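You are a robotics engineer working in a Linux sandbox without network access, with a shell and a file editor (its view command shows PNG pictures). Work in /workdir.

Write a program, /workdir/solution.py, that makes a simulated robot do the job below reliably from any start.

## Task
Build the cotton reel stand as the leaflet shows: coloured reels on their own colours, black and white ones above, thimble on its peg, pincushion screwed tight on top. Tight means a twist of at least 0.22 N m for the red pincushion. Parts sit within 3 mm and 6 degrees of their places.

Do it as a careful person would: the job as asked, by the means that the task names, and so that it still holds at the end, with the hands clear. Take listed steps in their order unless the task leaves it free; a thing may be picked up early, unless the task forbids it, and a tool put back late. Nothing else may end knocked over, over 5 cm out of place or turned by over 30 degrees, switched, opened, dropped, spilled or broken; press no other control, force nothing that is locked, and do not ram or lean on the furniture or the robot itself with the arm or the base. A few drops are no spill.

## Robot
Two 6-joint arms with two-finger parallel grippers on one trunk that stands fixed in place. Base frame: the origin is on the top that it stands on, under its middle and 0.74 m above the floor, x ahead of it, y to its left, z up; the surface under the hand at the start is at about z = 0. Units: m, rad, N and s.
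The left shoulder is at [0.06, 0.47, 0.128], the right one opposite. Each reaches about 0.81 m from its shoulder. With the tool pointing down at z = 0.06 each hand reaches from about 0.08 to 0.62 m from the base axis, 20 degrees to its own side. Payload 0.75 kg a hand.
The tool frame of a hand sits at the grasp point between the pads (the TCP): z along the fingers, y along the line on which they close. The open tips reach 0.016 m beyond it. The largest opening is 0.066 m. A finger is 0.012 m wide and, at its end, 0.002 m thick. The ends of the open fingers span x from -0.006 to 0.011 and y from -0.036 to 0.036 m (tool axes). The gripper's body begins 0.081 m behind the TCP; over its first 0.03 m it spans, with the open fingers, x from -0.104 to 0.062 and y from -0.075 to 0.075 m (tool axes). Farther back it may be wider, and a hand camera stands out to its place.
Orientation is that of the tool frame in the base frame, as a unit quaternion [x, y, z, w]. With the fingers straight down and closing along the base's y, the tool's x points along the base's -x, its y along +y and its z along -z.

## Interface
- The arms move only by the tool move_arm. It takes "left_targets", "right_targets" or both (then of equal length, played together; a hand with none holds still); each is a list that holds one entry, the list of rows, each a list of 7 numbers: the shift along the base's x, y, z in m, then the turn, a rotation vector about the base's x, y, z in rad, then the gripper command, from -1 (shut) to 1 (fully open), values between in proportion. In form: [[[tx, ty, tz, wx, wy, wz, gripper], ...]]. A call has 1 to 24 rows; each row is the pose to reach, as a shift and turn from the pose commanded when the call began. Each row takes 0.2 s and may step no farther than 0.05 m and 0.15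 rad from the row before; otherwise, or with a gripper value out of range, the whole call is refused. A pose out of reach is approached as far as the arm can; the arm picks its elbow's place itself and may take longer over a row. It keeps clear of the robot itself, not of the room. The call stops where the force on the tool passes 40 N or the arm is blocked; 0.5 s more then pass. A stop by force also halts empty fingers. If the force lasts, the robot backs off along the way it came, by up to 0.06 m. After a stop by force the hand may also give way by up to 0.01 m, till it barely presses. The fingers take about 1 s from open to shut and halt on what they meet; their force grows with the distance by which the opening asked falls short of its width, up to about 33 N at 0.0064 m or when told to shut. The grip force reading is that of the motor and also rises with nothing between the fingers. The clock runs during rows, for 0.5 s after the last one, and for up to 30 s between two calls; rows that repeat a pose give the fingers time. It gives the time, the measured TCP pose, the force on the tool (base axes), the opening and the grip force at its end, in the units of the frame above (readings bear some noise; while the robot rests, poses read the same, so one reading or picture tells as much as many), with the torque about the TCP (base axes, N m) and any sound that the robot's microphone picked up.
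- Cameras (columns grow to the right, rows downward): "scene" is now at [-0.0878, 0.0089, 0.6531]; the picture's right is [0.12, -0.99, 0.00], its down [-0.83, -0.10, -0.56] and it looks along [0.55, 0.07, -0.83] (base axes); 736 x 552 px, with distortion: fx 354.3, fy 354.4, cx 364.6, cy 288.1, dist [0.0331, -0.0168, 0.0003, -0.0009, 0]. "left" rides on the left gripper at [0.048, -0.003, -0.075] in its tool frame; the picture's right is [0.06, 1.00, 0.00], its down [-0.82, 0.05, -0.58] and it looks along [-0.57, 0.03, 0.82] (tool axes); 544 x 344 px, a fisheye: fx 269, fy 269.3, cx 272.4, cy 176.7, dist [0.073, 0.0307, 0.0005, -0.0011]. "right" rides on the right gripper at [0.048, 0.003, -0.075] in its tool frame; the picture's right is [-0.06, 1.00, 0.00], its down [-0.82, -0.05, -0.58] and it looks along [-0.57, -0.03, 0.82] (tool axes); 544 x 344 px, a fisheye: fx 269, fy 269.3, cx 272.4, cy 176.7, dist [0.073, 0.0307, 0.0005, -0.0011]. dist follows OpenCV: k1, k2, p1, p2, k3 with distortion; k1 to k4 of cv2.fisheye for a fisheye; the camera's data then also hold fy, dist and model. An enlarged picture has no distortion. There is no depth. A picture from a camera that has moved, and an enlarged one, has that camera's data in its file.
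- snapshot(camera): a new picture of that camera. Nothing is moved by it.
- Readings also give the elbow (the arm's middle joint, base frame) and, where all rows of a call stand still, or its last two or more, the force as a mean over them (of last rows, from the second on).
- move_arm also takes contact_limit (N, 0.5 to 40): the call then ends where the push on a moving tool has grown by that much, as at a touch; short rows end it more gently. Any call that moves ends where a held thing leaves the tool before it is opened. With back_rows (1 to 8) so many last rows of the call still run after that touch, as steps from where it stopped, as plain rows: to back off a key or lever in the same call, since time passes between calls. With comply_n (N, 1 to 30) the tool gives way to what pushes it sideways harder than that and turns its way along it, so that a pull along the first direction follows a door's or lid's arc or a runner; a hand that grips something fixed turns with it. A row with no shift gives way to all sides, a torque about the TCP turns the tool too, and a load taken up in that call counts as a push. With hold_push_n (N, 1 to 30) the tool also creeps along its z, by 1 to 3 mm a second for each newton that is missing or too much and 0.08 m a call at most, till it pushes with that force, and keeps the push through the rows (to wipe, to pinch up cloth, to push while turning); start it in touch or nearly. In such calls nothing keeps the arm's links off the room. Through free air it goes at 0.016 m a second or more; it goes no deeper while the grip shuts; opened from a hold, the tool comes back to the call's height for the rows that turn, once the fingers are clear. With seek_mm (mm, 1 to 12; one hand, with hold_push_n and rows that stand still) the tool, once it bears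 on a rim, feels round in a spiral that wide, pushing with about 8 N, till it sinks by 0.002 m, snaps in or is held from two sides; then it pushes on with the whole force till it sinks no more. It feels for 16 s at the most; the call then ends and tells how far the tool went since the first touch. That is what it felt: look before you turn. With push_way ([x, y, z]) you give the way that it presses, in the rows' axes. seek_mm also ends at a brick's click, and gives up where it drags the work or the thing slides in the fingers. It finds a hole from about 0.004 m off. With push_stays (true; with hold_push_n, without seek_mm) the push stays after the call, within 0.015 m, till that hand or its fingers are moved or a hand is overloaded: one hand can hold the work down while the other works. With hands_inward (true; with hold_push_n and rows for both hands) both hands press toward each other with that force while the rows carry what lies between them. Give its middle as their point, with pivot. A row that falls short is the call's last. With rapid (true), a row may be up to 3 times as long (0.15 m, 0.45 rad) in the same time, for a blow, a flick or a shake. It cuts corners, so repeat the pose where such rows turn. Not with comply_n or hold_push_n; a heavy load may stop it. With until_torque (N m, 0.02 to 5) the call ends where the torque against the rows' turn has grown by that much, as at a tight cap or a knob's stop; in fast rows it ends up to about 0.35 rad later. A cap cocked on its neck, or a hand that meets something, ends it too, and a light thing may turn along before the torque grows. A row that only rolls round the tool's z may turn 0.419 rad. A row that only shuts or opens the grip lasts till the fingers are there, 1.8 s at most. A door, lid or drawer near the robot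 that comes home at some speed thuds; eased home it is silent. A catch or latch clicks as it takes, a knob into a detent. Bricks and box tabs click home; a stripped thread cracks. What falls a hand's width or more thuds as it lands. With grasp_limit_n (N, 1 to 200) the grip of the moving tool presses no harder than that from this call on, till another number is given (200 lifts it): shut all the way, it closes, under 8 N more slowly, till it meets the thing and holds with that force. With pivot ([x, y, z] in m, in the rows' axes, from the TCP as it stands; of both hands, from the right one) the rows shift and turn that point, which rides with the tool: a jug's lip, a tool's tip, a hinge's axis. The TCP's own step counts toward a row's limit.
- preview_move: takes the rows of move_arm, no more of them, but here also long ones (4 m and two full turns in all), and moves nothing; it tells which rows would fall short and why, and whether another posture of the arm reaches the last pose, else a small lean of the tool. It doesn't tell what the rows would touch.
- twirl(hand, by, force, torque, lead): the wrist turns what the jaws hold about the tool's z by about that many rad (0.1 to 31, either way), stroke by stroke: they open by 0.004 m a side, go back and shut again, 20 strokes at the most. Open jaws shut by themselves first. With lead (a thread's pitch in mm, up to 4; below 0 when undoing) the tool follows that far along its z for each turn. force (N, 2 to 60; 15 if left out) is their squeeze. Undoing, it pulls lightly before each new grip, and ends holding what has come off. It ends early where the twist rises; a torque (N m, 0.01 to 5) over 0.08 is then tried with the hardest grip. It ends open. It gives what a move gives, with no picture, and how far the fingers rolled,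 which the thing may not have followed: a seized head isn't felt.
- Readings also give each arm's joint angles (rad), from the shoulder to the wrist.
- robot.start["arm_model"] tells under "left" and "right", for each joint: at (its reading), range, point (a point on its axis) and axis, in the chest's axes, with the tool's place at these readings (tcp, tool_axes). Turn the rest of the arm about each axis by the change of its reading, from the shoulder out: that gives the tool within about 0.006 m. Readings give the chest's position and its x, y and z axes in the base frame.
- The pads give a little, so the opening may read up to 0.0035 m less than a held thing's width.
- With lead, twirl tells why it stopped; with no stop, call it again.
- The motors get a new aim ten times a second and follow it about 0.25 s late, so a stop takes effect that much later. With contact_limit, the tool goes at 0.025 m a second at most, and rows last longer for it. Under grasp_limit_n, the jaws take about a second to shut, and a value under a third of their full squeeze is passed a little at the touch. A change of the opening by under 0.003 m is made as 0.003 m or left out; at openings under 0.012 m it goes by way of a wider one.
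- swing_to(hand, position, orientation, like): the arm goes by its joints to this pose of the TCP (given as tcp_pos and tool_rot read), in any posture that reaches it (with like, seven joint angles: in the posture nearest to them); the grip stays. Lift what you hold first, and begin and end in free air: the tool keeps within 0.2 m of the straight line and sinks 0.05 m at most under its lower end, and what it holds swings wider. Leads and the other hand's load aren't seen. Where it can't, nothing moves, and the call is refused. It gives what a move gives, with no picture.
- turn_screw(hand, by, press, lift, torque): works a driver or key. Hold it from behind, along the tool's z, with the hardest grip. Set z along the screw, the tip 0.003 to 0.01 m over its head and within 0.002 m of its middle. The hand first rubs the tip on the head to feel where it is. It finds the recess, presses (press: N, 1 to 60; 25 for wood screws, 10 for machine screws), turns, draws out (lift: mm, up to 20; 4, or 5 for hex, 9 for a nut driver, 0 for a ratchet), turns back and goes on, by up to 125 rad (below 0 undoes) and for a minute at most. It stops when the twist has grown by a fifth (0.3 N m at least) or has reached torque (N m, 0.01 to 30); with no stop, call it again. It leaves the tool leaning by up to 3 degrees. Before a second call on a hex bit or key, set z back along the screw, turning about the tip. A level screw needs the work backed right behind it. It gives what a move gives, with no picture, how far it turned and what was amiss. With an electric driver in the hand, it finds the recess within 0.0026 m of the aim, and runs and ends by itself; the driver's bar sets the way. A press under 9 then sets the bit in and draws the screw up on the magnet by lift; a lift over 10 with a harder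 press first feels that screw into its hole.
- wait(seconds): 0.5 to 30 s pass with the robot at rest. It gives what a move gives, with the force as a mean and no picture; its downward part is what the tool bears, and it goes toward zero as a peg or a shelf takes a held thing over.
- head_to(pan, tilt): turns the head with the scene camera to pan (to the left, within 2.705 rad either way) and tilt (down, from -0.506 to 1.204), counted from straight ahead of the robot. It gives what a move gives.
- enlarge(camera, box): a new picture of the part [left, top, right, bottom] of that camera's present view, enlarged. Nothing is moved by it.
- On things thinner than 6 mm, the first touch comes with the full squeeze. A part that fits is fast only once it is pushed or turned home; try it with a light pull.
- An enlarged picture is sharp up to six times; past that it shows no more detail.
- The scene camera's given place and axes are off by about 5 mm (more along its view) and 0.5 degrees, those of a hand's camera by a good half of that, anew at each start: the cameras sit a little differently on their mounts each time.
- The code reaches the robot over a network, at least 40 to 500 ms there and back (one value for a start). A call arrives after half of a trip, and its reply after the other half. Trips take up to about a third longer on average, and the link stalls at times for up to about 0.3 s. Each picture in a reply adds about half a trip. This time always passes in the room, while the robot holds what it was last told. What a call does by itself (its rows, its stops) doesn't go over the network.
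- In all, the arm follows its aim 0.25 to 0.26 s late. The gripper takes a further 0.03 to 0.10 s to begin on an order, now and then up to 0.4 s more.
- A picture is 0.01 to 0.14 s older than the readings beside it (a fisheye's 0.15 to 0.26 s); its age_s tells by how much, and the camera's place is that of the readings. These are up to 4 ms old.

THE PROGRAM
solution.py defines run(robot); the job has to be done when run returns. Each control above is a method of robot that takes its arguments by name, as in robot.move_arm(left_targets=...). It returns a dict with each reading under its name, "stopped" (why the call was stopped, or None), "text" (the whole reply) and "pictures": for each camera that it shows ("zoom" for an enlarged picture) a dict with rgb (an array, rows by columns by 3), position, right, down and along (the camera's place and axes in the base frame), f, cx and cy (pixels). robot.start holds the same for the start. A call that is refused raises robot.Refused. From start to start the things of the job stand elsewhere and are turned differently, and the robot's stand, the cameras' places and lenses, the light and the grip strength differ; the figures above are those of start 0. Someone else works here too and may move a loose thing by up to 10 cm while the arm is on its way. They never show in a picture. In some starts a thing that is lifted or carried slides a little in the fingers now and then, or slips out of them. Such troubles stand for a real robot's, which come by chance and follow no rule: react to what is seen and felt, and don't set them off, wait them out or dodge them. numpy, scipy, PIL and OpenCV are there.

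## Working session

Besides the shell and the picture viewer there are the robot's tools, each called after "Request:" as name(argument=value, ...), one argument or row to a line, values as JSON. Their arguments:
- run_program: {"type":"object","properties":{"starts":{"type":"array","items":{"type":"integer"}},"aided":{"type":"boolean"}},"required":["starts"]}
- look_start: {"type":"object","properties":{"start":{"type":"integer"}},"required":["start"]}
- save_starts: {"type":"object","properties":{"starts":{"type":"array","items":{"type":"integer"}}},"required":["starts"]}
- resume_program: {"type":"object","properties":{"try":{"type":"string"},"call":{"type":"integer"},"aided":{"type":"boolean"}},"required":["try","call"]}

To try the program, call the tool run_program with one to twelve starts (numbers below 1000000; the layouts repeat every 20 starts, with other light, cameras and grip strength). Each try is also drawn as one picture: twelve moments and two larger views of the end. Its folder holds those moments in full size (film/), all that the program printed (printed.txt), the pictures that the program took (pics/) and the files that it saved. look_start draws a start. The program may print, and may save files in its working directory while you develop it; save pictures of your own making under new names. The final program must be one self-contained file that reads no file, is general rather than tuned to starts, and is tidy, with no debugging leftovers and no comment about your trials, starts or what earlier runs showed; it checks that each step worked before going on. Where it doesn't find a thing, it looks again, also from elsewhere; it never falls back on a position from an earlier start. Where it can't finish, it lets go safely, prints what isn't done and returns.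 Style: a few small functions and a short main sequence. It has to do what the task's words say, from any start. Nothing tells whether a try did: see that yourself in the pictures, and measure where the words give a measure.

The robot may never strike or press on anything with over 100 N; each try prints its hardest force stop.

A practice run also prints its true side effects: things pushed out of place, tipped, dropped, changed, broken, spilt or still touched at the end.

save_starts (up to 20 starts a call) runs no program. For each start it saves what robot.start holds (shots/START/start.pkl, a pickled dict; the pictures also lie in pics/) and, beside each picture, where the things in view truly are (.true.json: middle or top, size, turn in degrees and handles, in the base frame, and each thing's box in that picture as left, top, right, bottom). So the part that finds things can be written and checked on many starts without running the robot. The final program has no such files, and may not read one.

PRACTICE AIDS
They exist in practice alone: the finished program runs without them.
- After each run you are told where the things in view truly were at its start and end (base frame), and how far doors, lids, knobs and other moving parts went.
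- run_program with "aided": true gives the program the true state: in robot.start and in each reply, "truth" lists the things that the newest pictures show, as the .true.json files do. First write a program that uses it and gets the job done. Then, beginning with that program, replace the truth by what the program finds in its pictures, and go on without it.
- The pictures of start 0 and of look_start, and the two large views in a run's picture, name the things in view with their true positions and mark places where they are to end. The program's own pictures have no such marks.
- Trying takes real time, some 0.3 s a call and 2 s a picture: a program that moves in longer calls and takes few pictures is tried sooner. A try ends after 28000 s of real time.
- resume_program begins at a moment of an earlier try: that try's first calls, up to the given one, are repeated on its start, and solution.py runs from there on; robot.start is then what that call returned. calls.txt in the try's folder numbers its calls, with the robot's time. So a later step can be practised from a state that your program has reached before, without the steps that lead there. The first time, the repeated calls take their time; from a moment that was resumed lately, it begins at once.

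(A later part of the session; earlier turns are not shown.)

```bash
cd /workdir && cat dev/cell.py dev/arm.py
```

```text
from plan import *


# ---------------------------------------------------------------- what is known of the table

ROBOT_POSTS = np.array([[-0.02, 0, 0.045, 0.7], [0, 0, 0.06, 0.05]])


class Cell:
    """The robot and the things before it: the stand as far as it is built, the loose parts and the rest."""

    def __init__(self, robot):
        self.robot, self.arms = robot, [Arm(robot, hand) for hand in ('left', 'right')]
        self.stand, self.loose, self.others = Thing(make_foot(), None), [], []
        self.bases, self.steps = {FOOT: self.stand}, list(STEPS)
        self.scene, self.scene_error, self.first_view = None, None, None

    def things(self, without=None):
        return [thing for thing in [*self.bases.values(), *self.loose, *self.others] if thing is not without]

    def posts(self, without=None):
        bases = [[*arm.chain.shoulder[:2], r, top] for arm in self.arms for r, top in ((0.115, 0.02), (0.07, 0.17))]
        return np.vstack([ROBOT_POSTS, bases, *[thing.posts() for thing in self.things(without)]])

    def seat(self, step):
        return self.bases[step.base].pose @ step.seat

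    def add(self, step, T):
        """Take note of a part that has been put on. The tier and the pincushion can still move, so they are kept apart."""
        self.steps.remove(step)
        if step.kind is TIER:
            spin = round(gap(T, self.stand.pose)[5] / (np.pi / 2)) * np.pi / 2
            self.bases[TIER] = Thing(make_tier(), nudged(self.seat(step), np.r_[0, 0, 0, UP * (gap(T, self.stand.pose)[5] - spin)]))
        elif step.kind is CUSHION:
            self.bases[CUSHION] = Thing(CUSHION, self.seat(step))
        else:
            self.bases[step.base].kind.include(step.kind, step.seat)

    def move_stand(self, T):
        shift = flat(T, 0) @ inverse(self.stand.pose)
        for base in self.bases.values():
            base.pose = shift @ base.pose

    def withdraw(self, arm):
        """Rise straight up till the hand and what it holds are clear of the things round them."""
        start, spheres, posts, height = arm.tool(), spheres_of(arm), self.posts(), 0
        while clearance(arm.body(arm.posture(raised(start, height)), spheres), posts) < 0.012:
            if height > 0.2 or not arm.allows(arm.posture(raised(start, height + 0.01))):
                break
            height += 0.01
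        if height:
            arm.line(raised(start, height + 0.004), 0.012, free=arm.load is None)

    def travel(self, arm, T, margin=0.02):
        """Bring a hand to a pose, after parking the other one."""
        for other in self.arms:
            if other is not arm and not other.parked:
                self.park(other)
        arm.parked = False
        way = route(arm, arm.joints_for(T), self.posts(), margin)
        arm.follow(way[:-1] + [0.9 * way[-1] + 0.1 * way[-2], way[-1]], pace=0.6 if arm.load else 1)

    def park(self, arm):
        goal = arm.joints_for(pointing([0.3, arm.chain.shoulder[1], 0.28], 0, 0.25))
        known = self.stand.pose is not None
        arm.follow(route(arm, goal, self.posts()) if known else [lifted(arm, arm.joints, 0.26, 0.57), goal])
        arm.parked = True

    def overview(self):
        for arm in self.arms:
            if not arm.parked:
                self.park(arm)
        if self.scene is None:
            self.robot.head_to(pan=0, tilt=1.0)
            self.scene = View(self.robot.snapshot(camera='scene')['pictures']['scene'])
        width, height = self.scene.size
        return Overview([self.enlarge([left, top], [0.283 * width, 0.283 * height])
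                         for top in np.linspace(0.235, 0.706, 3) * height for left in np.linspace(0, 0.717, 4) * width])

    def enlarge(self, corner, size):
        box = np.round(np.r_[corner, np.add(corner, size)]).astype(int)
        return self.robot.enlarge(camera='scene', box=box.tolist())['pictures']['zoom']

    def survey(self):
        """Find the stand, the leaflet and the loose parts anew. The foot also calibrates the scene camera."""
        view = self.overview()
        if self.first_view is None:
            T, score, _ = find_foot(view, FOOT)
            if score < 0.4:
                raise Trouble('the foot was not found')
            self.stand.pose, self.first_view = flat(T, 0), view
            self.scene_error = self.stand.pose @ inverse(T)
        view.eye = self.scene_error @ view.read
        above = [base for base in self.bases.values() if base is not self.stand]
        spread = [0.01, 0.01, 1e-4, 1e-4, 1e-4, 0.1]
        fits = [locate(view, self.stand.kind, flat(T, 0), spread, 0.02, above) for T in (self.stand.pose, find_foot(view, self.stand.kind)[0])]
        T, score, _ = max(fits, key=lambda fit: fit[1])
        log('survey foot', [round(f[1], 2) for f in fits], mm(gap(T, self.stand.pose))) # dev
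        if score < 0.25:
            raise Trouble('the stand was not found')
        self.move_stand(T)
        self.others = find_leaflet(view)
        kinds = [step.kind for step in self.steps]
        for arm in self.arms:
            if arm.load:
                kinds.remove(arm.load.kind)
        seats = [Thing(step.kind, self.seat(step)) for step in self.steps[:1] if step.kind in kinds]
        known = [*self.bases.values(), *self.others]
        self.loose = find_parts(view, kinds, known, seats, view is not self.first_view and self.first_view)
        log('survey', len(self.loose), 'of', len(kinds), keep('map', view, [(t.kind, t.pose, []) for t in self.things()])) # dev

    def watch_stand(self, arm):
        """Follow small moves of the stand with the scene camera."""
        size = self.scene.size / 4.5
        middle = self.scene.pixels(apply(self.stand.pose, [0, 0, 0.04]))
        view = View(self.enlarge(np.clip(middle - size / 2, 0, self.scene.size - size), size))
        view.eye = self.scene_error @ view.read
        body = arm.body(arm.joints, spheres_of(arm))
        for part in (body[:-8], np.r_[body[5:6], body[-8:]]):
            corners = part[:, None, :3] + (part[:, None, 3:] + 0.002) * np.r_[np.eye(3), -np.eye(3)] * 1.2
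            view.covers.append(cv2.convexHull(view.pixels(corners.reshape(-1, 3)).astype(np.float32))[:, 0])
        spread = [0.005, 0.005, 1e-4, 1e-4, 1e-4, 0.05]
        T, score, _ = locate(view, self.stand.kind, self.stand.pose, spread, 0.012, self.things(self.stand))
        log(' watch', score, mm(gap(T, self.stand.pose)), keep('watch', view, [(self.stand.kind, T, self.things(self.stand))])) # dev
        if score < 0.25:
            raise Trouble('the stand is not where it was')
        self.move_stand(T)

    def calibrate(self, arm):
        """Look at the foot from several sides to learn where the hand and its camera truly are."""
        foot, calibration = self.stand.pose, arm.calibration
        azimuth, good = np.arctan2(*(foot[:2, 3] - arm.chain.shoulder[:2])[::-1]), 0
        for yaw, pitch in np.radians([(0, 15), (55, 5), (35, 30), (0, 35), (-35, 30), (-55, 5), (0, 0), (0, 20)]):
            T = self.viewpoint(arm, azimuth + yaw, pitch, 0.05 if good < 2 else 0.025)
            if T is None:
                continue
            self.travel(arm, T, margin=0.04 if good < 2 else 0.02)
            view = arm.look()
            H = calibration.slopes(view, foot[:3, 3])
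            spread = np.sqrt(np.diag(H @ calibration.cover @ H.T)) + 0.002
            T, score, information = locate(view, FOOT, foot, spread, min(2.5 * spread[:3].max(), 0.06), self.loose)
            log(' cal', arm.hand, score, mm(gap(T, foot)), keep('cal', view, [(FOOT, T, self.loose)])) # dev
            if score > 0.45:
                calibration.update(view, T, foot, information)
                good += 1
        log(' state', calibration.state * 1e3) # dev
        if good < 3:
            raise Trouble(f'the {arm.hand} hand does not see the foot')

    def viewpoint(self, arm, yaw, pitch, room):
        """The nearest safe pose, turned like this, from which the hand's camera sees the foot."""
        ray = pointing([0, 0, 0], yaw, pitch + 0.38)[:3, 2]
        for distance in np.arange(0.21, 0.45, 0.015):
            T = pointing(self.stand.pose[:3, 3] - distance * ray, yaw, pitch) @ pose([-0.048, 0, 0.075])
            q = arm.posture(T)
            if arm.allows(q) and clearance(arm.body(q, hand_spheres(WIDEST)), self.posts()) > room:
                return T

    def free_rests(self, kind, without=None):
        """Poses in which a part could rest on the table with room round it, those nearest to both arms first."""
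        grid, posts, spots = np.mgrid[0.1:0.47:0.02, -0.34:0.35:0.02].reshape(2, -1).T, self.posts(without), []
        room = (np.linalg.norm(grid[:, None] - posts[:, :2], axis=2) - posts[:, 2]).min(axis=1) - max(kind.radius, kind.height / 2)
        reach = np.max([np.linalg.norm(grid - arm.chain.shoulder[:2], axis=1) for arm in self.arms], axis=0)
        for i in np.argsort(np.maximum(reach, 0.52) - 2 * np.minimum(room, 0.07)):
            if room[i] > 0.02 and len(spots) < 12 and all(np.linalg.norm(grid[i] - spot) > 0.05 for spot in spots):
                spots.append(grid[i])
        return [pose([*spot, 0], UP * yaw) @ rest for rest in kind.rests for spot in spots
                for yaw in np.radians(range(0, 360, 30) if rest[2, 2] < 0.9 else [0, 30, 60] if kind.square else [0])]
from survey import *


# ---------------------------------------------------------------- the arms

WIDEST = 0.066
FINGER_CORNERS = np.array([[0.0105, -0.0005, 0.016], [-0.001, -0.0005, 0.016], [0.0105, 0.003, 0.016],
                           [-0.006, -0.001, -0.055], [0.02, 0.02, -0.034], [0, 0.03, -0.055], [0.022, 0.06, -0.04]])
KEEP_OFF_BASE = np.array([[0, 0.018, -0.065, 0.185], [0, -0.018, -0.065, 0.185], [-0.13, 0, -0.165, 0.135], [0, 0, 0, 0.145]])


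class Trouble(Exception):
    """A step didn't go as planned."""


class Friction:
    """Kalman filter for how far each joint trails its aim: a bias, and some play against the way it last moved."""

    def __init__(self, chain):
        self.chain = chain
        play = np.array([0.0025, 0.011, 0.005, 0.0015, 0.0025, 0.0015])
        self.state, self.cover = np.r_[np.zeros(6), play], np.diag(np.r_[np.full(6, 0.015), 0.25 * play] ** 2)

    def slopes(self, q, way):
        reach = np.linalg.norm((self.chain.forward(q)[:3, 3] - self.chain.shoulder)[:2])
        return np.c_[np.eye(6), np.diag(way * [1, 0.2 + 1.9 * reach, 1, 1, 1, 1])]

    def lead(self, q, way):
        return self.slopes(q, way) @ self.state

    def update(self, start, q, way, lead, moved):
        spread = np.linalg.pinv(self.chain.jacobian(q)) * np.repeat([0.0004, 0.002], 3)
        wobble = spread @ spread.T * min(abs(q - start).max() / 0.01, 1)
        self.cover[:6, :6] += wobble + np.eye(6) * (0.0006 + 0.01 * min(abs(q - start).max(), 1)) ** 2
        H, noise = self.slopes(q, way), wobble / 2 + np.diag(np.where(moved, 0.0007, 1) ** 2)
        gain = self.cover @ H.T @ np.linalg.inv(H @ self.cover @ H.T + noise)
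        self.state = self.state + gain @ (lead - H @ self.state)
        self.cover = self.cover - gain @ H @ self.cover


class Arm:
    """Moves an arm in true poses, making up for its calibration and for the friction of its joints."""

    def __init__(self, robot, hand):
        self.robot, self.hand, self.chain = robot, hand, Chain(robot.start, hand)
        self.calibration = Calibration(self.chain)
        self.take(robot.start)
        self.aim, self.opening, self.load, self.parked = self.joints, WIDEST, None, False
        self.friction, self.way, self.shunned = Friction(self.chain), np.zeros(6), []
        self.low = np.maximum(self.chain.limits[:, 0] + 0.12, [-2.2, -2, 0.5, -2.2, 0.25, -4])
        self.high = np.minimum(self.chain.limits[:, 1] - 0.1, [2.2, 2, 4, 2.2, 4, 4])

    def take(self, reply):
        coarse = np.array(reply[self.hand + '_joint angles'])[JOINTS]
        miss = reply[self.hand + '_tcp_pos'] - self.chain.forward(coarse)[:3, 3]
        self.joints = coarse + np.linalg.pinv(self.chain.jacobian(coarse)[:3]) @ miss
        self.width, self.reply = reply[self.hand + '_gripper_width'], reply

    def tool(self, q=None):
        q = self.joints if q is None else q
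        return self.calibration.correction(q) @ self.chain.forward(q)

    def held(self):
        return self.tool() @ self.load.pose

    def twist(self):
        """The clockwise torque that the hand exerts about the vertical, as its last joint feels it."""
        along = self.chain.forward(self.joints)[:3, 2]
        return np.dot(self.reply[self.hand + '_torque'], along) / along[2]

    def joints_for(self, T):
        q, ideal = self.posture(T), self.chain.solve(T)
        for _ in range(2):
            q = q + (ideal - self.chain.solve(self.tool(q)) + np.pi) % (2 * np.pi) - np.pi
        return q

    def posture(self, T):
        """A quick estimate of joints_for, good enough for planning."""
        state = self.calibration.state
        return self.chain.solve(pose(T[:3, 3] - state[15:], T[:3, :3])) - state[6:12]

    def allows(self, q):
        """Whether a posture is within the joints' ranges and as far from the arm's own base as the robot insists on."""
        if np.any(q < self.low) or np.any(q > self.high) or any(abs(q - other).max() < 0.15 for other in self.shunned):
            return False
        away = apply(self.chain.forward(q), KEEP_OFF_BASE[:, :3]) - [*self.chain.shoulder[:2], 0.04]
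        return bool(np.all(np.linalg.norm(away, axis=1) > KEEP_OFF_BASE[:, 3]))

    def body(self, q, spheres):
        """The given spheres of the hand and some along the forearm, in the base frame, at a posture."""
        state = self.calibration.state
        T, points, _ = self.chain.links(q + state[6:12])
        middles = np.r_[apply(T, spheres[:, :3]), np.linspace(points[2], points[4], 8)] + state[15:]
        return np.c_[middles, np.r_[spheres[:, 3], np.full(8, 0.04)]]

    def send(self, aims, **options):
        """Play joint aims as rows. Says whether they ran to their end rather than to a stop on torque."""
        for first in range(0, len(aims), 20):
            start, some = self.chain.forward(self.aim), aims[first:first + 20]
            rows = [[*gap(self.chain.forward(q), start).tolist(), 2 * self.opening / WIDEST - 1] for q in some]
            reply = self.robot.move_arm(**{self.hand + '_targets': [rows]}, **options)
            self.take(reply)
            self.aim = some[-1]
            if reply['stopped']:
                self.lose_track()
                if 'torque grew' in reply['stopped']:
                    return False
                raise Trouble(f"the {self.hand} arm was stopped: {reply['stopped']}")
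        return True

    def lose_track(self):
        """The robot has set its aim anew, about where the arm is."""
        self.aim = self.joints + self.friction.lead(self.joints, 0 * self.way)
        self.friction.cover[:6, :6] += np.eye(6) * 0.01 ** 2

    def follow(self, goals, pace=1.0, free=True, **options):
        """Go through joint postures. In free air, learn how far each joint trails its aim."""
        aims, q, start, way = [self.aim], self.joints, self.joints, self.way
        for goal in goals:
            moves = abs(goal - q) > 0.0007
            way, q = np.where(moves, np.sign(goal - q), way), np.where(moves, goal, q)
            aim = np.where(moves, goal + self.friction.lead(goal, way), aims[-1])
            steps = [gap(self.chain.forward(a + (aim - aims[-1]) / 4), self.chain.forward(a))
                     for a in np.linspace(aims[-1], aim, 4, endpoint=False)]
            size = 4 * (np.linalg.norm(np.reshape(steps, (4, 2, 3)), axis=2) / [0.045, 0.135]).max() / pace
            aims += list(np.linspace(aims[-1], aim, int(size) + 2)[1:])
        self.way = way
        if not self.send(aims[1:] + aims[-1:], **options):
            return False
        if free:
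            miss = gap(self.chain.forward(self.joints), self.chain.forward(q))
            if np.linalg.norm(miss[:3]) > 0.008: log('   miss', mm(miss)) # dev
            if np.linalg.norm(miss[:3]) > 0.025 or np.linalg.norm(miss[3:]) > 0.15:
                self.shunned.append(q)
                self.lose_track()
                raise Trouble(f'the {self.hand} arm fell short')
            self.friction.update(start, self.joints, way, self.aim - self.joints, q != start)
        return True

    def line(self, T, step=0.02, free=True):
        """Go straight to pose T, gently at both ends."""
        start = self.tool()
        twist = gap(T, start)
        length = max(np.linalg.norm(twist[:3]), 0.2 * np.linalg.norm(twist[3:]), 1e-6)
        marks = np.linspace(0.001, length - 0.002, int(length / step) + 2) if length > 0.005 else []
        self.follow([self.joints_for(nudged(start, twist * s / length)) for s in [*marks, length]], free=free)

    def settle(self, T, point, within):
        """Shift sideways, by the light joints, till a point that rides with the tool is where pose T would have it."""
        for _ in range(4):
            now = apply(self.tool(), point)
            miss = (apply(T, point) - now)[:2]
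            if np.linalg.norm(miss) < within:
                break
            share = np.array([0.4, 0, 0, 1, 1, 0])
            self.follow([self.joints + share * (np.linalg.pinv(self.chain.jacobian(self.joints, now)[:2] * share, 0.1) @ miss)])

    def grip(self, opening, **options):
        self.opening = float(min(opening, WIDEST))
        self.send([self.aim], **options)

    def look(self):
        """A calibrated picture from the hand's camera, with the fingers masked."""
        view = View(self.robot.snapshot(camera=self.hand)['pictures'][self.hand])
        view.joints = self.joints
        view.eye = self.calibration.eye(view)
        for side in (-1, 1):
            corners = apply(self.tool(), (FINGER_CORNERS + [0, self.width / 2, 0]) * [1, side, 1])
            view.covers.append(cv2.convexHull(view.pixels(corners).astype(np.float32))[:, 0])
        return view


def pointing(position, yaw, pitch):
    """A tool pose with the fingers down, leaning by pitch so that they point toward yaw."""
    return pose(position, turned(UP * yaw) @ turned([0, np.pi - pitch, 0]))
```

```bash
cd /workdir && cat dev/survey.py dev/plan.py
```

```text
from parts import *
from devlog import *


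# ---------------------------------------------------------------- the table from above

MAP_STEP, MAP_CORNER, MAP_SIZE = 0.0008, np.array([0.8, 0.62]), (1550, 1130)


class Overview(View):
    """Enlargements of one camera, merged into the picture that it would take looking straight down."""

    def __init__(self, tiles):
        place = np.array(tiles[0]['position'])
        cy, cx = (MAP_CORNER - place[:2]) / MAP_STEP
        picture = dict(position=place, right=[0, -1, 0], down=[-1, 0, 0], along=[0, 0, -1], f=place[2] / MAP_STEP,
                       cx=cx, cy=cy, rgb=np.zeros(MAP_SIZE[::-1] + (3,), np.uint8))
        corners = np.array([[0.2, -0.2, 0], [0.2, 0.2, 0], [0.5, 0.2, 0], [0.5, -0.2, 0]])
        goal = View(picture).pixels(corners).astype(np.float32)
        for tile in tiles:
            warp = cv2.getPerspectiveTransform(View(tile).pixels(corners).astype(np.float32), goal)
            cv2.warpPerspective(np.asarray(tile['rgb']), warp, MAP_SIZE, picture['rgb'], borderMode=cv2.BORDER_TRANSPARENT)
        super().__init__(picture)
        gain = WOOD / np.median(self.rgb[400:900:5, 300:1250:5], axis=(0, 1))
        self.rgb *= gain
        self.tones, self.ceiling = tone(self.rgb), 255 * gain
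        gx, gy = (cv2.Sobel(self.tones, cv2.CV_32F, *order, scale=1 / 4) for order in ((1, 0), (0, 1)))
        xx, yy, xy = (gx * gx).sum(axis=2), (gy * gy).sum(axis=2), (gx * gy).sum(axis=2)
        self.grain = np.array([xx - yy, 2 * xy]) / (xx + yy + 0.06 ** 2)

    def point(self, pixels, height=0.0):
        """Where the rays through these pixels meet a level plane."""
        d, eye = self.data, self.eye[:3, 3]
        rays = np.insert((np.asarray(pixels) + 0.5 - [d['cx'], d['cy']]) / d['f'], 2, 1, axis=-1) @ self.eye[:3, :3].T
        return eye + rays * (height - eye[2]) / rays[..., 2:]

    def in_pixels(self, length, height):
        return length * self.data['f'] / (self.eye[2, 3] - height)

    def circles(self, radius, height, count=40):
        """The middles of the clearest level circles of this size."""
        r = self.in_pixels(radius, height)
        y, x = np.mgrid[-int(r + 5):int(r + 6), -int(r + 5):int(r + 6)]
        ring, angle = np.exp(-0.5 * (np.hypot(x, y) - r) ** 2), 2 * np.arctan2(y, x)
        strength = sum(cv2.filter2D(grain, -1, ring * wave(angle)) for grain, wave in zip(self.grain, (np.cos, np.sin)))
        return self.point(strongest(strength, count), height)

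    def changes(self, before, count=40):
        """The pixels where something other than the table shows that didn't before, the clearest first."""
        new = np.minimum(*(np.linalg.norm(self.tones - other, axis=2) for other in (before.tones, tone(WOOD))))
        return strongest(cv2.GaussianBlur(np.minimum(new, 0.3), (0, 0), 9), count)


def strongest(picture, count):
    peaks = np.argwhere(picture == cv2.dilate(picture, np.ones((15, 15))))
    return peaks[np.argsort(-picture[tuple(peaks.T)])[:count], ::-1]


def colour_miss(view, kind, T):
    """How far the colour that shows at pose T is from the kind's own, in any likely light; 1 is still usual."""
    standing = T[2, 2] > 0.9
    patch = kind.patch if standing else np.outer(np.linspace(0.35, 0.65, 9) * kind.height, UP)
    seen = np.median(view.colours(view.pixels(apply(T, patch))), axis=0)
    light, glare = np.mgrid[0.7 if standing else 0.5:1.45:0.1, 0:50:10].reshape(2, -1, 1)
    expected = np.minimum(light * kind.colour + glare - 8, view.ceiling)
    unusual = 0.3 * abs(light - 1) + glare / 600
    return np.linalg.norm(np.c_[tone(expected) - tone(seen), unusual], axis=1).min() / kind.colour_spread


def find_foot(view, shape):
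    """The foot with whatever is on it, by its ring of colours."""
    small = cv2.resize(view.tones, None, fx=0.25, fy=0.25, interpolation=cv2.INTER_AREA)
    likes = {colour: cv2.GaussianBlur(np.exp(-np.sum((small - tone(THREADS[colour])) ** 2, axis=2) / 0.15), (0, 0), 3)
             for colour in SPOTS}
    best, guess, scale = -1, None, view.in_pixels(0.25, FOOT_TOP)
    for angle in np.radians(np.arange(0, 360, 6)):
        total = sum(np.roll(likes[colour], np.round(scale * turned(UP * angle)[:2, :2] @ at).astype(int), (0, 1))
                    for colour, at in SPOTS.items())
        _, peak, _, pixel = cv2.minMaxLoc(total)
        if peak > best:
            best, guess = peak, pose(view.point(np.multiply(pixel, 4) + 1.5, FOOT_TOP) * [1, 1, 0], UP * angle)
    return locate(view, shape, guess, [0.02, 0.02, 0.01, 0.02, 0.02, 0.08], 0.03)


def find_leaflet(view):
    """The leaflet, by the near corners of a large patch of paper."""
    paper = ((view.rgb[..., 2] > 0.75 * view.rgb[..., 0]) & (view.rgb.min(axis=2) > 100)).astype(np.uint8)
    paper = cv2.morphologyEx(paper, cv2.MORPH_CLOSE, np.ones((9, 9)))
    cv2.fillPoly(paper, cv2.findContours(paper, cv2.RETR_EXTERNAL, cv2.CHAIN_APPROX_SIMPLE)[0], 1)
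    paper = cv2.morphologyEx(paper, cv2.MORPH_OPEN, np.ones((55, 55)))
    fits = []
    for outline in cv2.findContours(paper, cv2.RETR_EXTERNAL, cv2.CHAIN_APPROX_SIMPLE)[0]:
        points = view.point(outline[:, 0])
        left, right = (points[np.argmax(points @ [-1, side, 0])] for side in (1, -1))
        guess = pose((left + right) / 2, UP * np.arctan2(right[0] - left[0], left[1] - right[1]))
        fits.append(locate(view, LEAFLET, guess, [0.02, 0.02, 0.002, 0.005, 0.005, 0.08], 0.04))
    T, score, _ = max(fits, key=lambda fit: fit[1], default=(None, 0, None))
    return [Thing(LEAFLET, T)] if score > 0.25 else []


def upright_fits(view, kind, middles, known):
    """Scores and poses of the kind standing under each of these circles."""
    weight = np.diag(1 / np.square([0.005, 0.005, 0.001, 0.003, 0.003, 0.2]))
    for middle in middles:
        miss = colour_miss(view, kind, pose(middle * [1, 1, 0]))
        if miss < 2 and not any(other.hides(middle[None], view)[0] for other in known):
            for yaw in np.radians(range(0, 90, 15 if kind.square else 90)):
                guess = pose(middle * [1, 1, 0], UP * yaw)
                T, score, _ = refine(view, kind, guess, guess, weight, known, (3, 2, 1.5, 1.5, 1.5))
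                yield score * np.exp(-0.3 * miss ** 2), T


def lying_fits(view, kind, pixels):
    """Scores and poses of the kind lying at each of these pixels."""
    for rest in kind.rests[1:]:
        for middle in view.point(pixels, rest[2, 3]):
            for yaw in np.radians(range(0, 180 if kind.flips else 360, 20)):
                guess = pose(middle * [1, 1, 0], UP * yaw) @ rest
                T, score, _ = locate(view, kind, guess, [0.01, 0.01, 0.001, 0.02, 0.02, 0.2], 0.012)
                yield score * np.exp(-0.15 * colour_miss(view, kind, T) ** 2), T


def share_out(view, kinds, fits):
    """The best score and thing for each of the kinds, where each spot of the picture is given out once."""
    spots, scores, poses = [], np.zeros((len(kinds), 2000)), {}
    for row, kind in enumerate(kinds):
        for score, T in fits[kind]:
            if score > 0.2:
                spots.append(view.pixels(apply(T, UP * kind.height / 2)))
                column = np.argmax(np.linalg.norm(np.array(spots) - spots[-1], axis=1) < 20) % 2000
                if score > scores[row, column]:
                    scores[row, column], poses[row, column] = score, T
    return [(scores[pair], Thing(kinds[pair[0]], poses[pair])) for pair in zip(*linear_sum_assignment(-scores)) if pair in poses]


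def find_parts(view, kinds, known, seats, before=None):
    """One thing for each of the kinds, as far as they show. Toppled ones are looked for where the picture has changed."""
    circles = {face: view.circles(*face) for face in {kind.face for kind in kinds}}
    fits = {kind: list(upright_fits(view, kind, circles[kind.face], known)) for kind in set(kinds)}
    for seat in seats:
        T, score, _ = locate(view, seat.kind, seat.pose, [0.001, 0.001, 0.001, 0.01, 0.01, 0.04], 0.003, known)
        log('  on seat?', score, colour_miss(view, seat.kind, T)) # dev
        if score > 0.35:
            fits[seat.kind].append((score, T))
    sure = [thing for score, thing in share_out(view, kinds, fits) if score > 0.42]
    doubted = {kind for kind in kinds if kinds.count(kind) > sum(thing.kind is kind for thing in sure)}
    if before and doubted:
        pixels = view.changes(before)
        taken = np.any([thing.hides(view.point(pixels), view) for thing in known + sure], axis=0)
        for kind in doubted:
            fits[kind] += lying_fits(view, kind, pixels[~taken][:len(doubted) + 3])
    found = share_out(view, kinds, fits)
    log('found', *['%s%s %.2f' % (t.kind.name[:3], '' if t.pose[2, 2] > .9 else '(LYING)', s) for s, t in found]) # dev
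    return [thing for _, thing in found]
from arm import *


# ---------------------------------------------------------------- planning

ROOM_TO_GRIP, ROOM_TO_LET_GO = 0.016, 0.008
LINE_OF_SIGHT = np.array([[0.03, 0, -0.022], [0.03, 0, -0.04], [0.039, 0, -0.056]])


def hand_spheres(opening, load=None):
    """The hand, and a thing that it holds, as rows of x, y, z and radius in the tool frame."""
    rows = [[0.048, 0, -0.078, 0.02], [-0.05, 0, -0.11, 0.026], [-0.08, 0, -0.11, 0.026]]
    rows += [[0, 0, z, 0.042] for z in (-0.14, -0.17, -0.2)]
    rows += [[x, y, -0.102, 0.024] for x in (-0.012, 0.012) for y in np.linspace(-0.057, 0.057, 7)]
    for z in (0.013, 0.007, 0, -0.008, -0.018, -0.03, -0.045, -0.062):
        r, back, front = (np.interp(-z, [-0.016, 0.034, 0.055], sizes)
                          for sizes in ([0.0015, 0.01, 0.015], [-0.001, -0.005, -0.01], [0.0105, 0.02, 0.022]))
        rows += [[x, side * (opening / 2 + r), z, r] for x in (back + r, front - r) for side in (-1, 1)]
    if load:
        r, height = load.kind.radius, load.kind.height
        angle = np.arange(0, 2 * np.pi, 0.008 / r)
        rims = [[f * r * np.cos(a), f * r * np.sin(a), z] for a in angle for f, z in ((1, 0), (0.5, 0), (1, height))]
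        rows += [[*point, 0] for point in apply(load.pose, rims)]
    return np.array(rows)


def spheres_of(arm):
    return hand_spheres(arm.width if arm.load else arm.opening, arm.load)


def clearance(spheres, posts):
    """How far the spheres stay from the posts and the table."""
    aside = np.hypot(spheres[:, :1] - posts[:, 0], spheres[:, 1:2] - posts[:, 1]) - posts[:, 2]
    above = spheres[:, 2:3] - posts[:, 3]
    away = np.where((aside > 0) & (above > 0), np.hypot(aside, above), np.maximum(aside, above))
    return min((away.min(axis=1) - spheres[:, 3]).min(), 4 * (spheres[:, 2] - spheres[:, 3]).min())


def holding(kind, pitch):
    """The pose of a part in the tool frame when it is gripped at this pitch."""
    return pose(kind.pad) @ inverse(pointing(UP * kind.grip, 0, pitch))


def backed_off(T, distance=0.075):
    return nudged(T, np.r_[distance * unit(UP - T[:3, 2]), 0, 0, 0])


def best_turn(arm, kind, place, held, posts, rise=None):
    """The merit and pose of the best of the part's equal turns at a place; rise is given for putting it down."""
    spheres = hand_spheres(kind.width + (ROOM_TO_LET_GO if rise else ROOM_TO_GRIP))
    best, back = (-np.inf, None), inverse(held)
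    for part in place @ kind.turns:
        T = part @ back
        if T[2, 2] > -0.55 or abs(T[2, 1]) > 0.14:
            continue
        postures = [arm.posture(there) for there in (T, raised(T, rise) if rise else backed_off(T))]
        if all(map(arm.allows, postures)) and abs(postures[1] - postures[0]).max() < 1.2:
            room = min(clearance(arm.body(q, spheres), posts) for q in postures)
            q = postures[0]
            merit = min(room, 0.007) + 0.1 * min(room, 0.025) - 0.0015 * abs(q[3]) - 0.001 * abs(q[5])
            merit -= 0.006 * max(0.9 - postures[1][2], 0)
            merit += 0.3 * min(clearance(np.c_[apply(T, LINE_OF_SIGHT), [0.008] * 3], posts), 0)
            if room > 0.002 and merit > best[0]:
                best = merit, part
    return best


def grips(arms, kind, place, posts, pitches, rise=None):
    """The merits of all arms and pitches with which a part can be taken from, or put on, a place."""
    options = {(arm, pitch): best_turn(arm, kind, place, holding(kind, np.radians(pitch)), posts, rise)[0]
               for arm in arms for pitch in pitches}
    return {key: merit - 0.0001 * abs(key[1] - pitches[0]) for key, merit in options.items() if merit > -np.inf}


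def lifted(arm, q, height, reach):
    """A posture with the tool at least that high and the wrist at most that far from the shoulder."""
    T = arm.tool(q)
    T[2, 3] = max(T[2, 3], height)
    wrist = apply(T, [0, 0, -arm.chain.lengths[2]]) - arm.chain.shoulder
    out, limit = np.hypot(*wrist[:2]), np.sqrt(max(reach ** 2 - wrist[2] ** 2, 0.02))
    T[:2, 3] += wrist[:2] * (np.clip(out, 0.14, limit) / out - 1)
    return np.clip(arm.posture(T), arm.low, arm.high)


def route(arm, goal, posts, margin=0.02):
    """Postures that lead to the goal posture clear of everything, as low as that allows."""
    spheres, start = spheres_of(arm), arm.joints
    ends = [(arm.chain.forward(q)[:3, 3], clearance(arm.body(q, spheres), posts) - 0.002) for q in (start, goal)]

    def spare(way, least):
        """The share of the wanted clearance that a way keeps, which is less near tight ends."""
        share = 1
        for a, b in zip([start, *way], [*way, goal]):
            for q in np.linspace(a, b, int(abs(b - a).max() / 0.04) + 2)[1:]:
                at = arm.chain.forward(q)[:3, 3]
                wanted = min(margin, *(room + 0.2 * np.linalg.norm(at - end) for end, room in ends))
                share = min(share, 1 + (clearance(arm.body(q, spheres), posts) - wanted) / max(wanted, 0.004))
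                if share <= least:
                    return share
        return share

    plain = [np.array([lifted(arm, q, height, limit) for q, limit in ((start, 0.585), ((start + goal) / 2, reach), (goal, 0.585))])
             for height in (0, 0.13, 0.17, 0.21, 0.25, 0.29, 0.33) for reach in (0.585, 0.45, 0.35)]
    best, share, chance = None, -np.inf, np.random.default_rng(0)
    for turn in range(400):
        way = plain[turn] if turn < len(plain) else np.clip(best + chance.normal(0, 0.2, (3, 6)) * (chance.random((3, 6)) < 0.3), arm.low, arm.high)
        found = spare(way, share)
        if found > share:
            best, share = way, found
        if share > 0.9:
            break
    if turn >= len(plain): log(' route', turn, share) # dev
    if share < 0.3:
        raise Trouble(f'there is no clear way for the {arm.hand} arm')
    return [*best, goal]
```

```bash
cd /workdir; for s in 0 3 14 15 18 2 4 5 6; do echo "--- $s"; grep -E "^screw|height|creep|TROUBLE|SOUND|stroke" runs/020_start$s/log.txt | tail -9 | cut -c1-170; done
```

```text
--- 0
1519   stroke 2.09 True [   0.4   -0.3    0.1   -1.     0.6 -120.7] twist -0.12 F [-9.2  7.9 -1.1] w 45.60
1524   height 162.20
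1554   stroke 2.09 False [ -0.2  -1.   -0.5  -1.    1.2 -84.7] twist -0.15 F [ 2.7 -1.4  4. ] w 45.60
1560   height 161.97
1572   creep 0.04 0.23 [-0.4  0.3 -0.2 -0.2 -0.1 -0.8] w 46.10
1578   creep 0.08 0.29 [-0.4  0.5  0.  -0.5 -0.1 -2.7] w 46.20
1584   creep 0.11 0.35 [-0.4  0.5 -0.  -0.6  0.  -4.3] w 46.20
1589   creep 0.15 0.37 [-0.5  0.6  0.  -0.7 -0.2 -5.7] w 46.20
1595   creep 0.18 0.52 [-0.4  0.6  0.1 -0.8 -0.  -7.3] w 46.20
--- 3
1783   creep 0.22 0.19 [  1.3   0.8  -0.6  -0.6  -0.  -10.9] w 45.60
1790   creep 0.25 0.24 [  1.4   0.9  -0.2  -0.2   0.1 -12.9] w 45.60
1796   creep 0.29 0.21 [  1.5   0.9  -0.3  -0.2  -0.1 -14.6] w 45.60
1802   creep 0.32 0.24 [  1.    0.9  -0.3  -0.6  -0.2 -16.7] w 45.60
1808   creep 0.36 0.31 [  0.5   0.5  -0.5  -0.6   0.  -18.3] w 45.60
1814   creep 0.39 0.35 [  0.5   0.7  -0.5  -0.6  -0.2 -20.2] w 45.60
1821   creep 0.43 0.37 [  0.5   0.5  -0.4  -0.6  -0.1 -21.7] w 45.60
1828   creep 0.46 0.37 [  0.4   0.6  -0.4  -0.8  -0.3 -23.7] w 45.60
1835   creep 0.50 0.41 [  0.3   0.6  -0.5  -1.   -0.3 -25.6] w 45.60
--- 14
1528   creep 0.08 -0.03 [ 0.4 -0.   0.1 -0.  -0.1 -4. ] w 46.40
1534   creep 0.11 0.09 [ 0.6  0.1  0.1  0.1 -0.1 -6.1] w 45.80
1541   creep 0.15 0.13 [ 0.6  0.1  0.1  0.  -0.1 -7.7] w 45.80
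1548   creep 0.18 0.19 [ 0.1  0.1  0.2 -0.  -0.  -9.1] w 45.50
1555   creep 0.22 0.27 [  0.1   0.2   0.1  -0.   -0.  -10.4] w 45.50
1562   creep 0.25 0.32 [  0.1   0.2   0.1   0.   -0.1 -12.1] w 45.50
1569   creep 0.29 0.32 [ -0.1  -0.1  -0.1   0.2  -0.1 -14.1] w 45.50
1577   creep 0.32 0.36 [ -0.2  -0.1   0.    0.2  -0.1 -16. ] w 45.50
1584   creep 0.36 0.40 [ -0.1   0.    0.    0.1  -0.1 -17.6] w 45.50
--- 15
1195   stroke 5.06 True [ 0.6 -3.2 -1.1 -0.6 -1.4 70. ] twist 0.03 F [ 2.1  2.2 -0.3] w 46.60
1204   height 164.38
1270   stroke 5.06 True [ 0.6 -0.6 -1.4 -0.7 -2.1 70.4] twist 0.04 F [ 2.1  1.7 -0.1] w 47.20
1280   height 163.85
1350   stroke 5.06 True [ 0.4 -3.1 -0.1 -0.8 -2.  69.7] twist -0.07 F [ -1.1  -2.  -10.7] w 45.60
1364   height 163.09
1403   stroke 5.06 False [   0.7    1.    -1.3    0.9    2.9 -151.3] twist -0.27 F [-1.7 -1.2 -0.7] w 45.80
1411   height 162.63
1427   creep 0.04 0.38 [ 0.   0.1  0.  -0.  -0.1 -0.2] w 45.40
--- 18
1313   stroke 5.06 True [ 0.1 -1.2  0.4 -0.1 -1.8 70.5] twist 0.05 F [ -2.3  -4.9 -11.3] w 45.60
1322   height 164.08
1381   stroke 5.06 False [ 0.7  0.  -0.9 -0.1 -1.8 80. ] twist -0.23 F [-0.2 -0.1  0.1] w 47.10
1390   height 163.06
1402   creep 0.04 0.26 [-0.   0.  -0.1  0.  -0.  -0.7] w 45.60
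1407   creep 0.08 0.30 [ 0.   0.1  0.   0.   0.  -2.7] w 45.60
1412   creep 0.11 0.32 [-0.   0.2  0.   0.  -0.  -4.5] w 45.60
1418   creep 0.15 0.38 [-0.1  0.1 -0.1 -0.   0.  -6.1] w 45.60
1423   creep 0.18 0.39 [-0.1  0.2 -0.1  0.  -0.  -7.8] w 45.60
--- 2
1784   creep 0.11 0.24 [ 0.1  0.2  0.1 -0.  -0.  -4.9] w 45.40
1790   creep 0.15 0.30 [ 0.1  0.2  0.   0.  -0.  -6.8] w 45.40
1796   creep 0.18 0.30 [ 0.1  0.2  0.   0.  -0.2 -8.7] w 45.40
1802   creep 0.22 0.31 [ -0.1  -0.1   0.1  -0.   -0.1 -10.8] w 45.40
1809   creep 0.25 0.33 [  0.2  -0.7   0.1  -0.2  -0.1 -12.7] w 45.40
1815   creep 0.29 0.31 [  0.2  -0.7   0.1  -0.2  -0.1 -14.4] w 45.40
1821   creep 0.32 0.36 [  0.2  -0.7   0.1  -0.2  -0.1 -16.1] w 45.40
1827   creep 0.36 0.38 [  0.2  -0.7   0.1  -0.2  -0.1 -17.9] w 45.40
1834   creep 0.39 0.39 [  0.2  -0.7   0.1  -0.2  -0.1 -19.8] w 45.40
--- 4
1772   creep 0.11 0.27 [-0.1 -0.1 -0.4  0.3 -0.2 -4.3] w 46.60
1777   creep 0.15 0.26 [-0.1 -0.  -0.4  0.5  0.  -6.4] w 46.60
1782   creep 0.18 0.26 [-0.1  0.1 -0.4  0.5 -0.  -8.1] w 46.60
1788   creep 0.22 0.24 [ -0.4   0.4  -0.5   0.5   0.1 -10.5] w 46.20
1793   creep 0.25 0.08 [ -0.4   0.9  -1.    0.5   0.  -13.5] w 45.90
1799   creep 0.29 0.25 [ -0.4   0.9  -1.1   0.6  -0.  -14.4] w 45.80
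1805   creep 0.32 0.33 [ -0.4   1.   -1.    0.6   0.  -15.8] w 45.80
1811   creep 0.36 0.25 [ -0.2   0.9  -1.1   0.6   0.1 -18. ] w 45.40
1817   creep 0.39 0.41 [ -0.2   0.9  -1.1   0.5   0.2 -19.5] w 45.40
--- 5
1204   height 163.98
1246   stroke 3.52 True [ -1.4  -1.2  -0.4   2.2   1.5 158.8] twist 0.05 F [-6.   7.5 -0.5] w 46.90
1253   height 163.89
1296   stroke 3.52 False [ -2.8  -1.9  -0.5   2.4   1.6 159.9] twist -0.07 F [ 2.1 -2.5  1.6] w 46.60
1303   height 163.04
1316   creep 0.04 0.24 [-0.1  0.1 -0.2 -0.1  0.  -1.1] w 45.60
1322   creep 0.08 0.21 [-0.  -0.  -0.2 -0.  -0.1 -2.9] w 45.60
1328   creep 0.11 0.34 [-0.  -0.1 -0.1  0.1 -0.  -4.4] w 45.60
1334   creep 0.15 0.39 [ 0.1 -0.1 -0.1  0.1  0.1 -6.1] w 45.60
--- 6
1534   stroke 2.75 True [  -2.5    1.5   -1.1    3.4    0.5 -156.1] twist 0.07 F [ -7.4 -10.8  -4.9] w 45.60
1542   height 163.34
1589   stroke 2.75 False [   0.9    0.6   -1.6    4.3    0.4 -151. ] twist -0.19 F [4.2 8.7 7.9] w 45.80
1601   height 163.17
1612   creep 0.04 0.23 [ 0.  -0.   0.   0.1 -0.  -0.8] w 45.40
1620   creep 0.08 0.31 [ 0.  -0.   0.  -0.1 -0.2 -2.3] w 45.40
1627   creep 0.11 0.29 [ 0.  -0.  -0.1  0.  -0.1 -4.1] w 45.40
1634   creep 0.15 0.36 [ 0.  -0.  -0.1 -0.  -0.1 -5.8] w 45.40
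1640   creep 0.18 0.43 [ 0.   0.1  0.  -0.1  0.  -7.7] w 45.40
```

```bash
cd /workdir && for s in 0 3 14 15 18 2 4 5 6 12 19 1; do echo "--- $s"; grep -E "TROUBLE|SOUND" runs/020_start$s/log.txt | cut -c1-150 | head -12; done
```

```text
--- 0
 366 TROUBLE the teal reel is held askew call 182
--- 3
1014 TROUBLE the white reel does not go on call 460
--- 14
 584 TROUBLE the tier was not gripped call 282
--- 15
--- 18
--- 2
 531 TROUBLE the red reel is held askew call 256
1140 TROUBLE the white reel does not go on call 501
--- 4
 472 TROUBLE the red reel is not where it was call 235
 996 TROUBLE the black reel does not go on call 437
--- 5
 851 TROUBLE the pincushion is not where it was call 451
--- 6
--- 12
 566 TROUBLE the pink reel did not stay call 262
 590 TROUBLE no pink reel was found call 277
 610 TROUBLE no pink reel was found call 289
 628 TROUBLE no pink reel was found call 301
 652 TROUBLE no pink reel was found call 313
 671 TROUBLE no pink reel was found call 325
 690 TROUBLE no pink reel was found call 337
 711 TROUBLE no pink reel was found call 349
--- 19
 541 TROUBLE the right arm fell short call 294
 551 TROUBLE the right arm fell short call 296
 584 TROUBLE the right arm fell short call 312
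 589 TROUBLE the right arm fell short call 314
 614 TROUBLE the right arm fell short call 331
 622 TROUBLE the right arm fell short call 335
 646 TROUBLE the right arm fell short call 351
 653 TROUBLE the right arm fell short call 355
--- 1
 111 TROUBLE the stand is not where it was call 59
 177 TROUBLE the stand is not where it was call 96
 242 TROUBLE the stand is not where it was call 130
 311 TROUBLE the stand is not where it was call 166
 365 TROUBLE the stand is not where it was call 200
 420 TROUBLE the stand is not where it was call 232
 473 TROUBLE the stand is not where it was call 264
 527 TROUBLE the stand is not where it was call 297
```

```bash
cd /workdir && grep -n -A32 "^ *[0-9]* pick pink" runs/020_start12/log.txt | cut -c1-170 | head -50; ls runs/020_start12 | tail -30 | tr '\n' ' '
```

```text
138: 436 pick pink reel left 20
139- 438    miss [ 1.5 -1.2  9.9 -1.1 -0.4 -0.5]
140- 439 sight pink reel left 0.49 [ 0.4 -0.4 -0.7 -0.  -0.  -0. ] k045
141- 443   at [-0.5 -0.1 -0.5  0.1 -0.1  0.1] width 29.50 22.90
142- 451  watch 0.54 [-0.  -0.  -0.  -0.   0.  -0.1] k046
143- 459   load 0.11 0.20 [ -2.3  -0.2   1.    0.1 -15.6  -0. ] w 29.30 k047
144- 459   stand 0.51 [-0.3  0.4 -0.3 -0.  -0.  -0. ] k048
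145- 483   over [ 0.8  1.3  2.5  0.1  0.4 -0.1]
146- 488   down [ 6.  -6.1 11.5 -2.  -1.1  0.2] [ 4.6 -3.3 14.2]
147- 493    miss [ -9.1  -2.4 -11.9   0.7   0.7  -0.4]
148- 495  watch 0.57 [-0.  0. -0. -0.  0.  0.] k049
149- 502   load 0.07 0.19 [10.6 -0.1  7.1 -0.3 23.   0.2] w 29.30 k050
150- 502   stand 0.50 [-0.   0.4 -0.2 -0.   0.  -0. ] k051
151- 507   over [-0.1  0.6  4.9 -0.  -0.1 -0.2]
152- 510   down [ 2.8 -2.1  9.2 -0.8 -0.7  0.1] [0.1 0.5 9.6]
153- 516   down [ 6.4 -6.8 15.6 -2.3 -1.3  0.3] [ 4.8 -6.8  8.2]
154- 522  watch 0.55 [ 0.  -0.1 -0.  -0.   0.  -0. ] k052
155- 530   load 0.06 0.14 [ 0.2 -0.1  0.2 -0.1 -0.1  0. ] w 29.30 k053
156- 531   stand 0.38 [-0.1  0.1  0.1 -0.1  0.   0. ] k054
157- 536   over [-0.1 -0.6  7.  -0.4 -0.1 -0.2]
158- 537   down [-0.  -0.   2.6 -0.4 -0.1 -0.1] [ 1.1 -1.   2.6]
159- 541   down [ 1.6 -2.7  8.2 -0.9 -0.4 -0.1] [ 1.1 -1.3  6.3]
160- 552   load 0.08 0.25 [ 8.7  0.2 17.  -0.1 13.5  0. ] w 28.60 k055
161- 552   seat [ 1.5 -2.  -5.8 -0.7 -0.5  0. ]
162- 566   check 0.08 [ 3.5  0.8  0.2 -0.   0.1  0. ] open 50.00 k056
163- 566 TROUBLE the pink reel did not stay call 262
164- 566 == step 107 call 262
165- 569    miss [ 0.7  2.2  8.2  0.4 -1.4  0.7]
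166- 581 survey foot [np.float64(0.6), np.float64(0.6)] [-0.1  0.2 -0.  -0.   0.   0.1]
167- 585   on seat? 0.08 2.35
168- 590 found red 0.68 ora 0.57 tie 0.50 sho 0.58 bla 0.65 whi 0.56 bla 0.59 whi 0.60 was 0.59 pin 0.46
169- 590 survey 10 of 11 k057
170- 590 TROUBLE no pink reel was found call 277
k060.pkl k060_map.jpg k061.pkl k061_map.jpg k062.pkl k062_map.jpg k063.pkl k063_map.jpg k064.pkl k064_map.jpg log.txt pics printed.txt solution.py state00.pkl state01.pkl state02.pkl state03.pkl state04.pkl state05.pkl state06.pkl state07.pkl state107.pkl state207.pkl state307.pkl state407.pkl state507.pkl state607.pkl state707.pkl state807.pkl 
```

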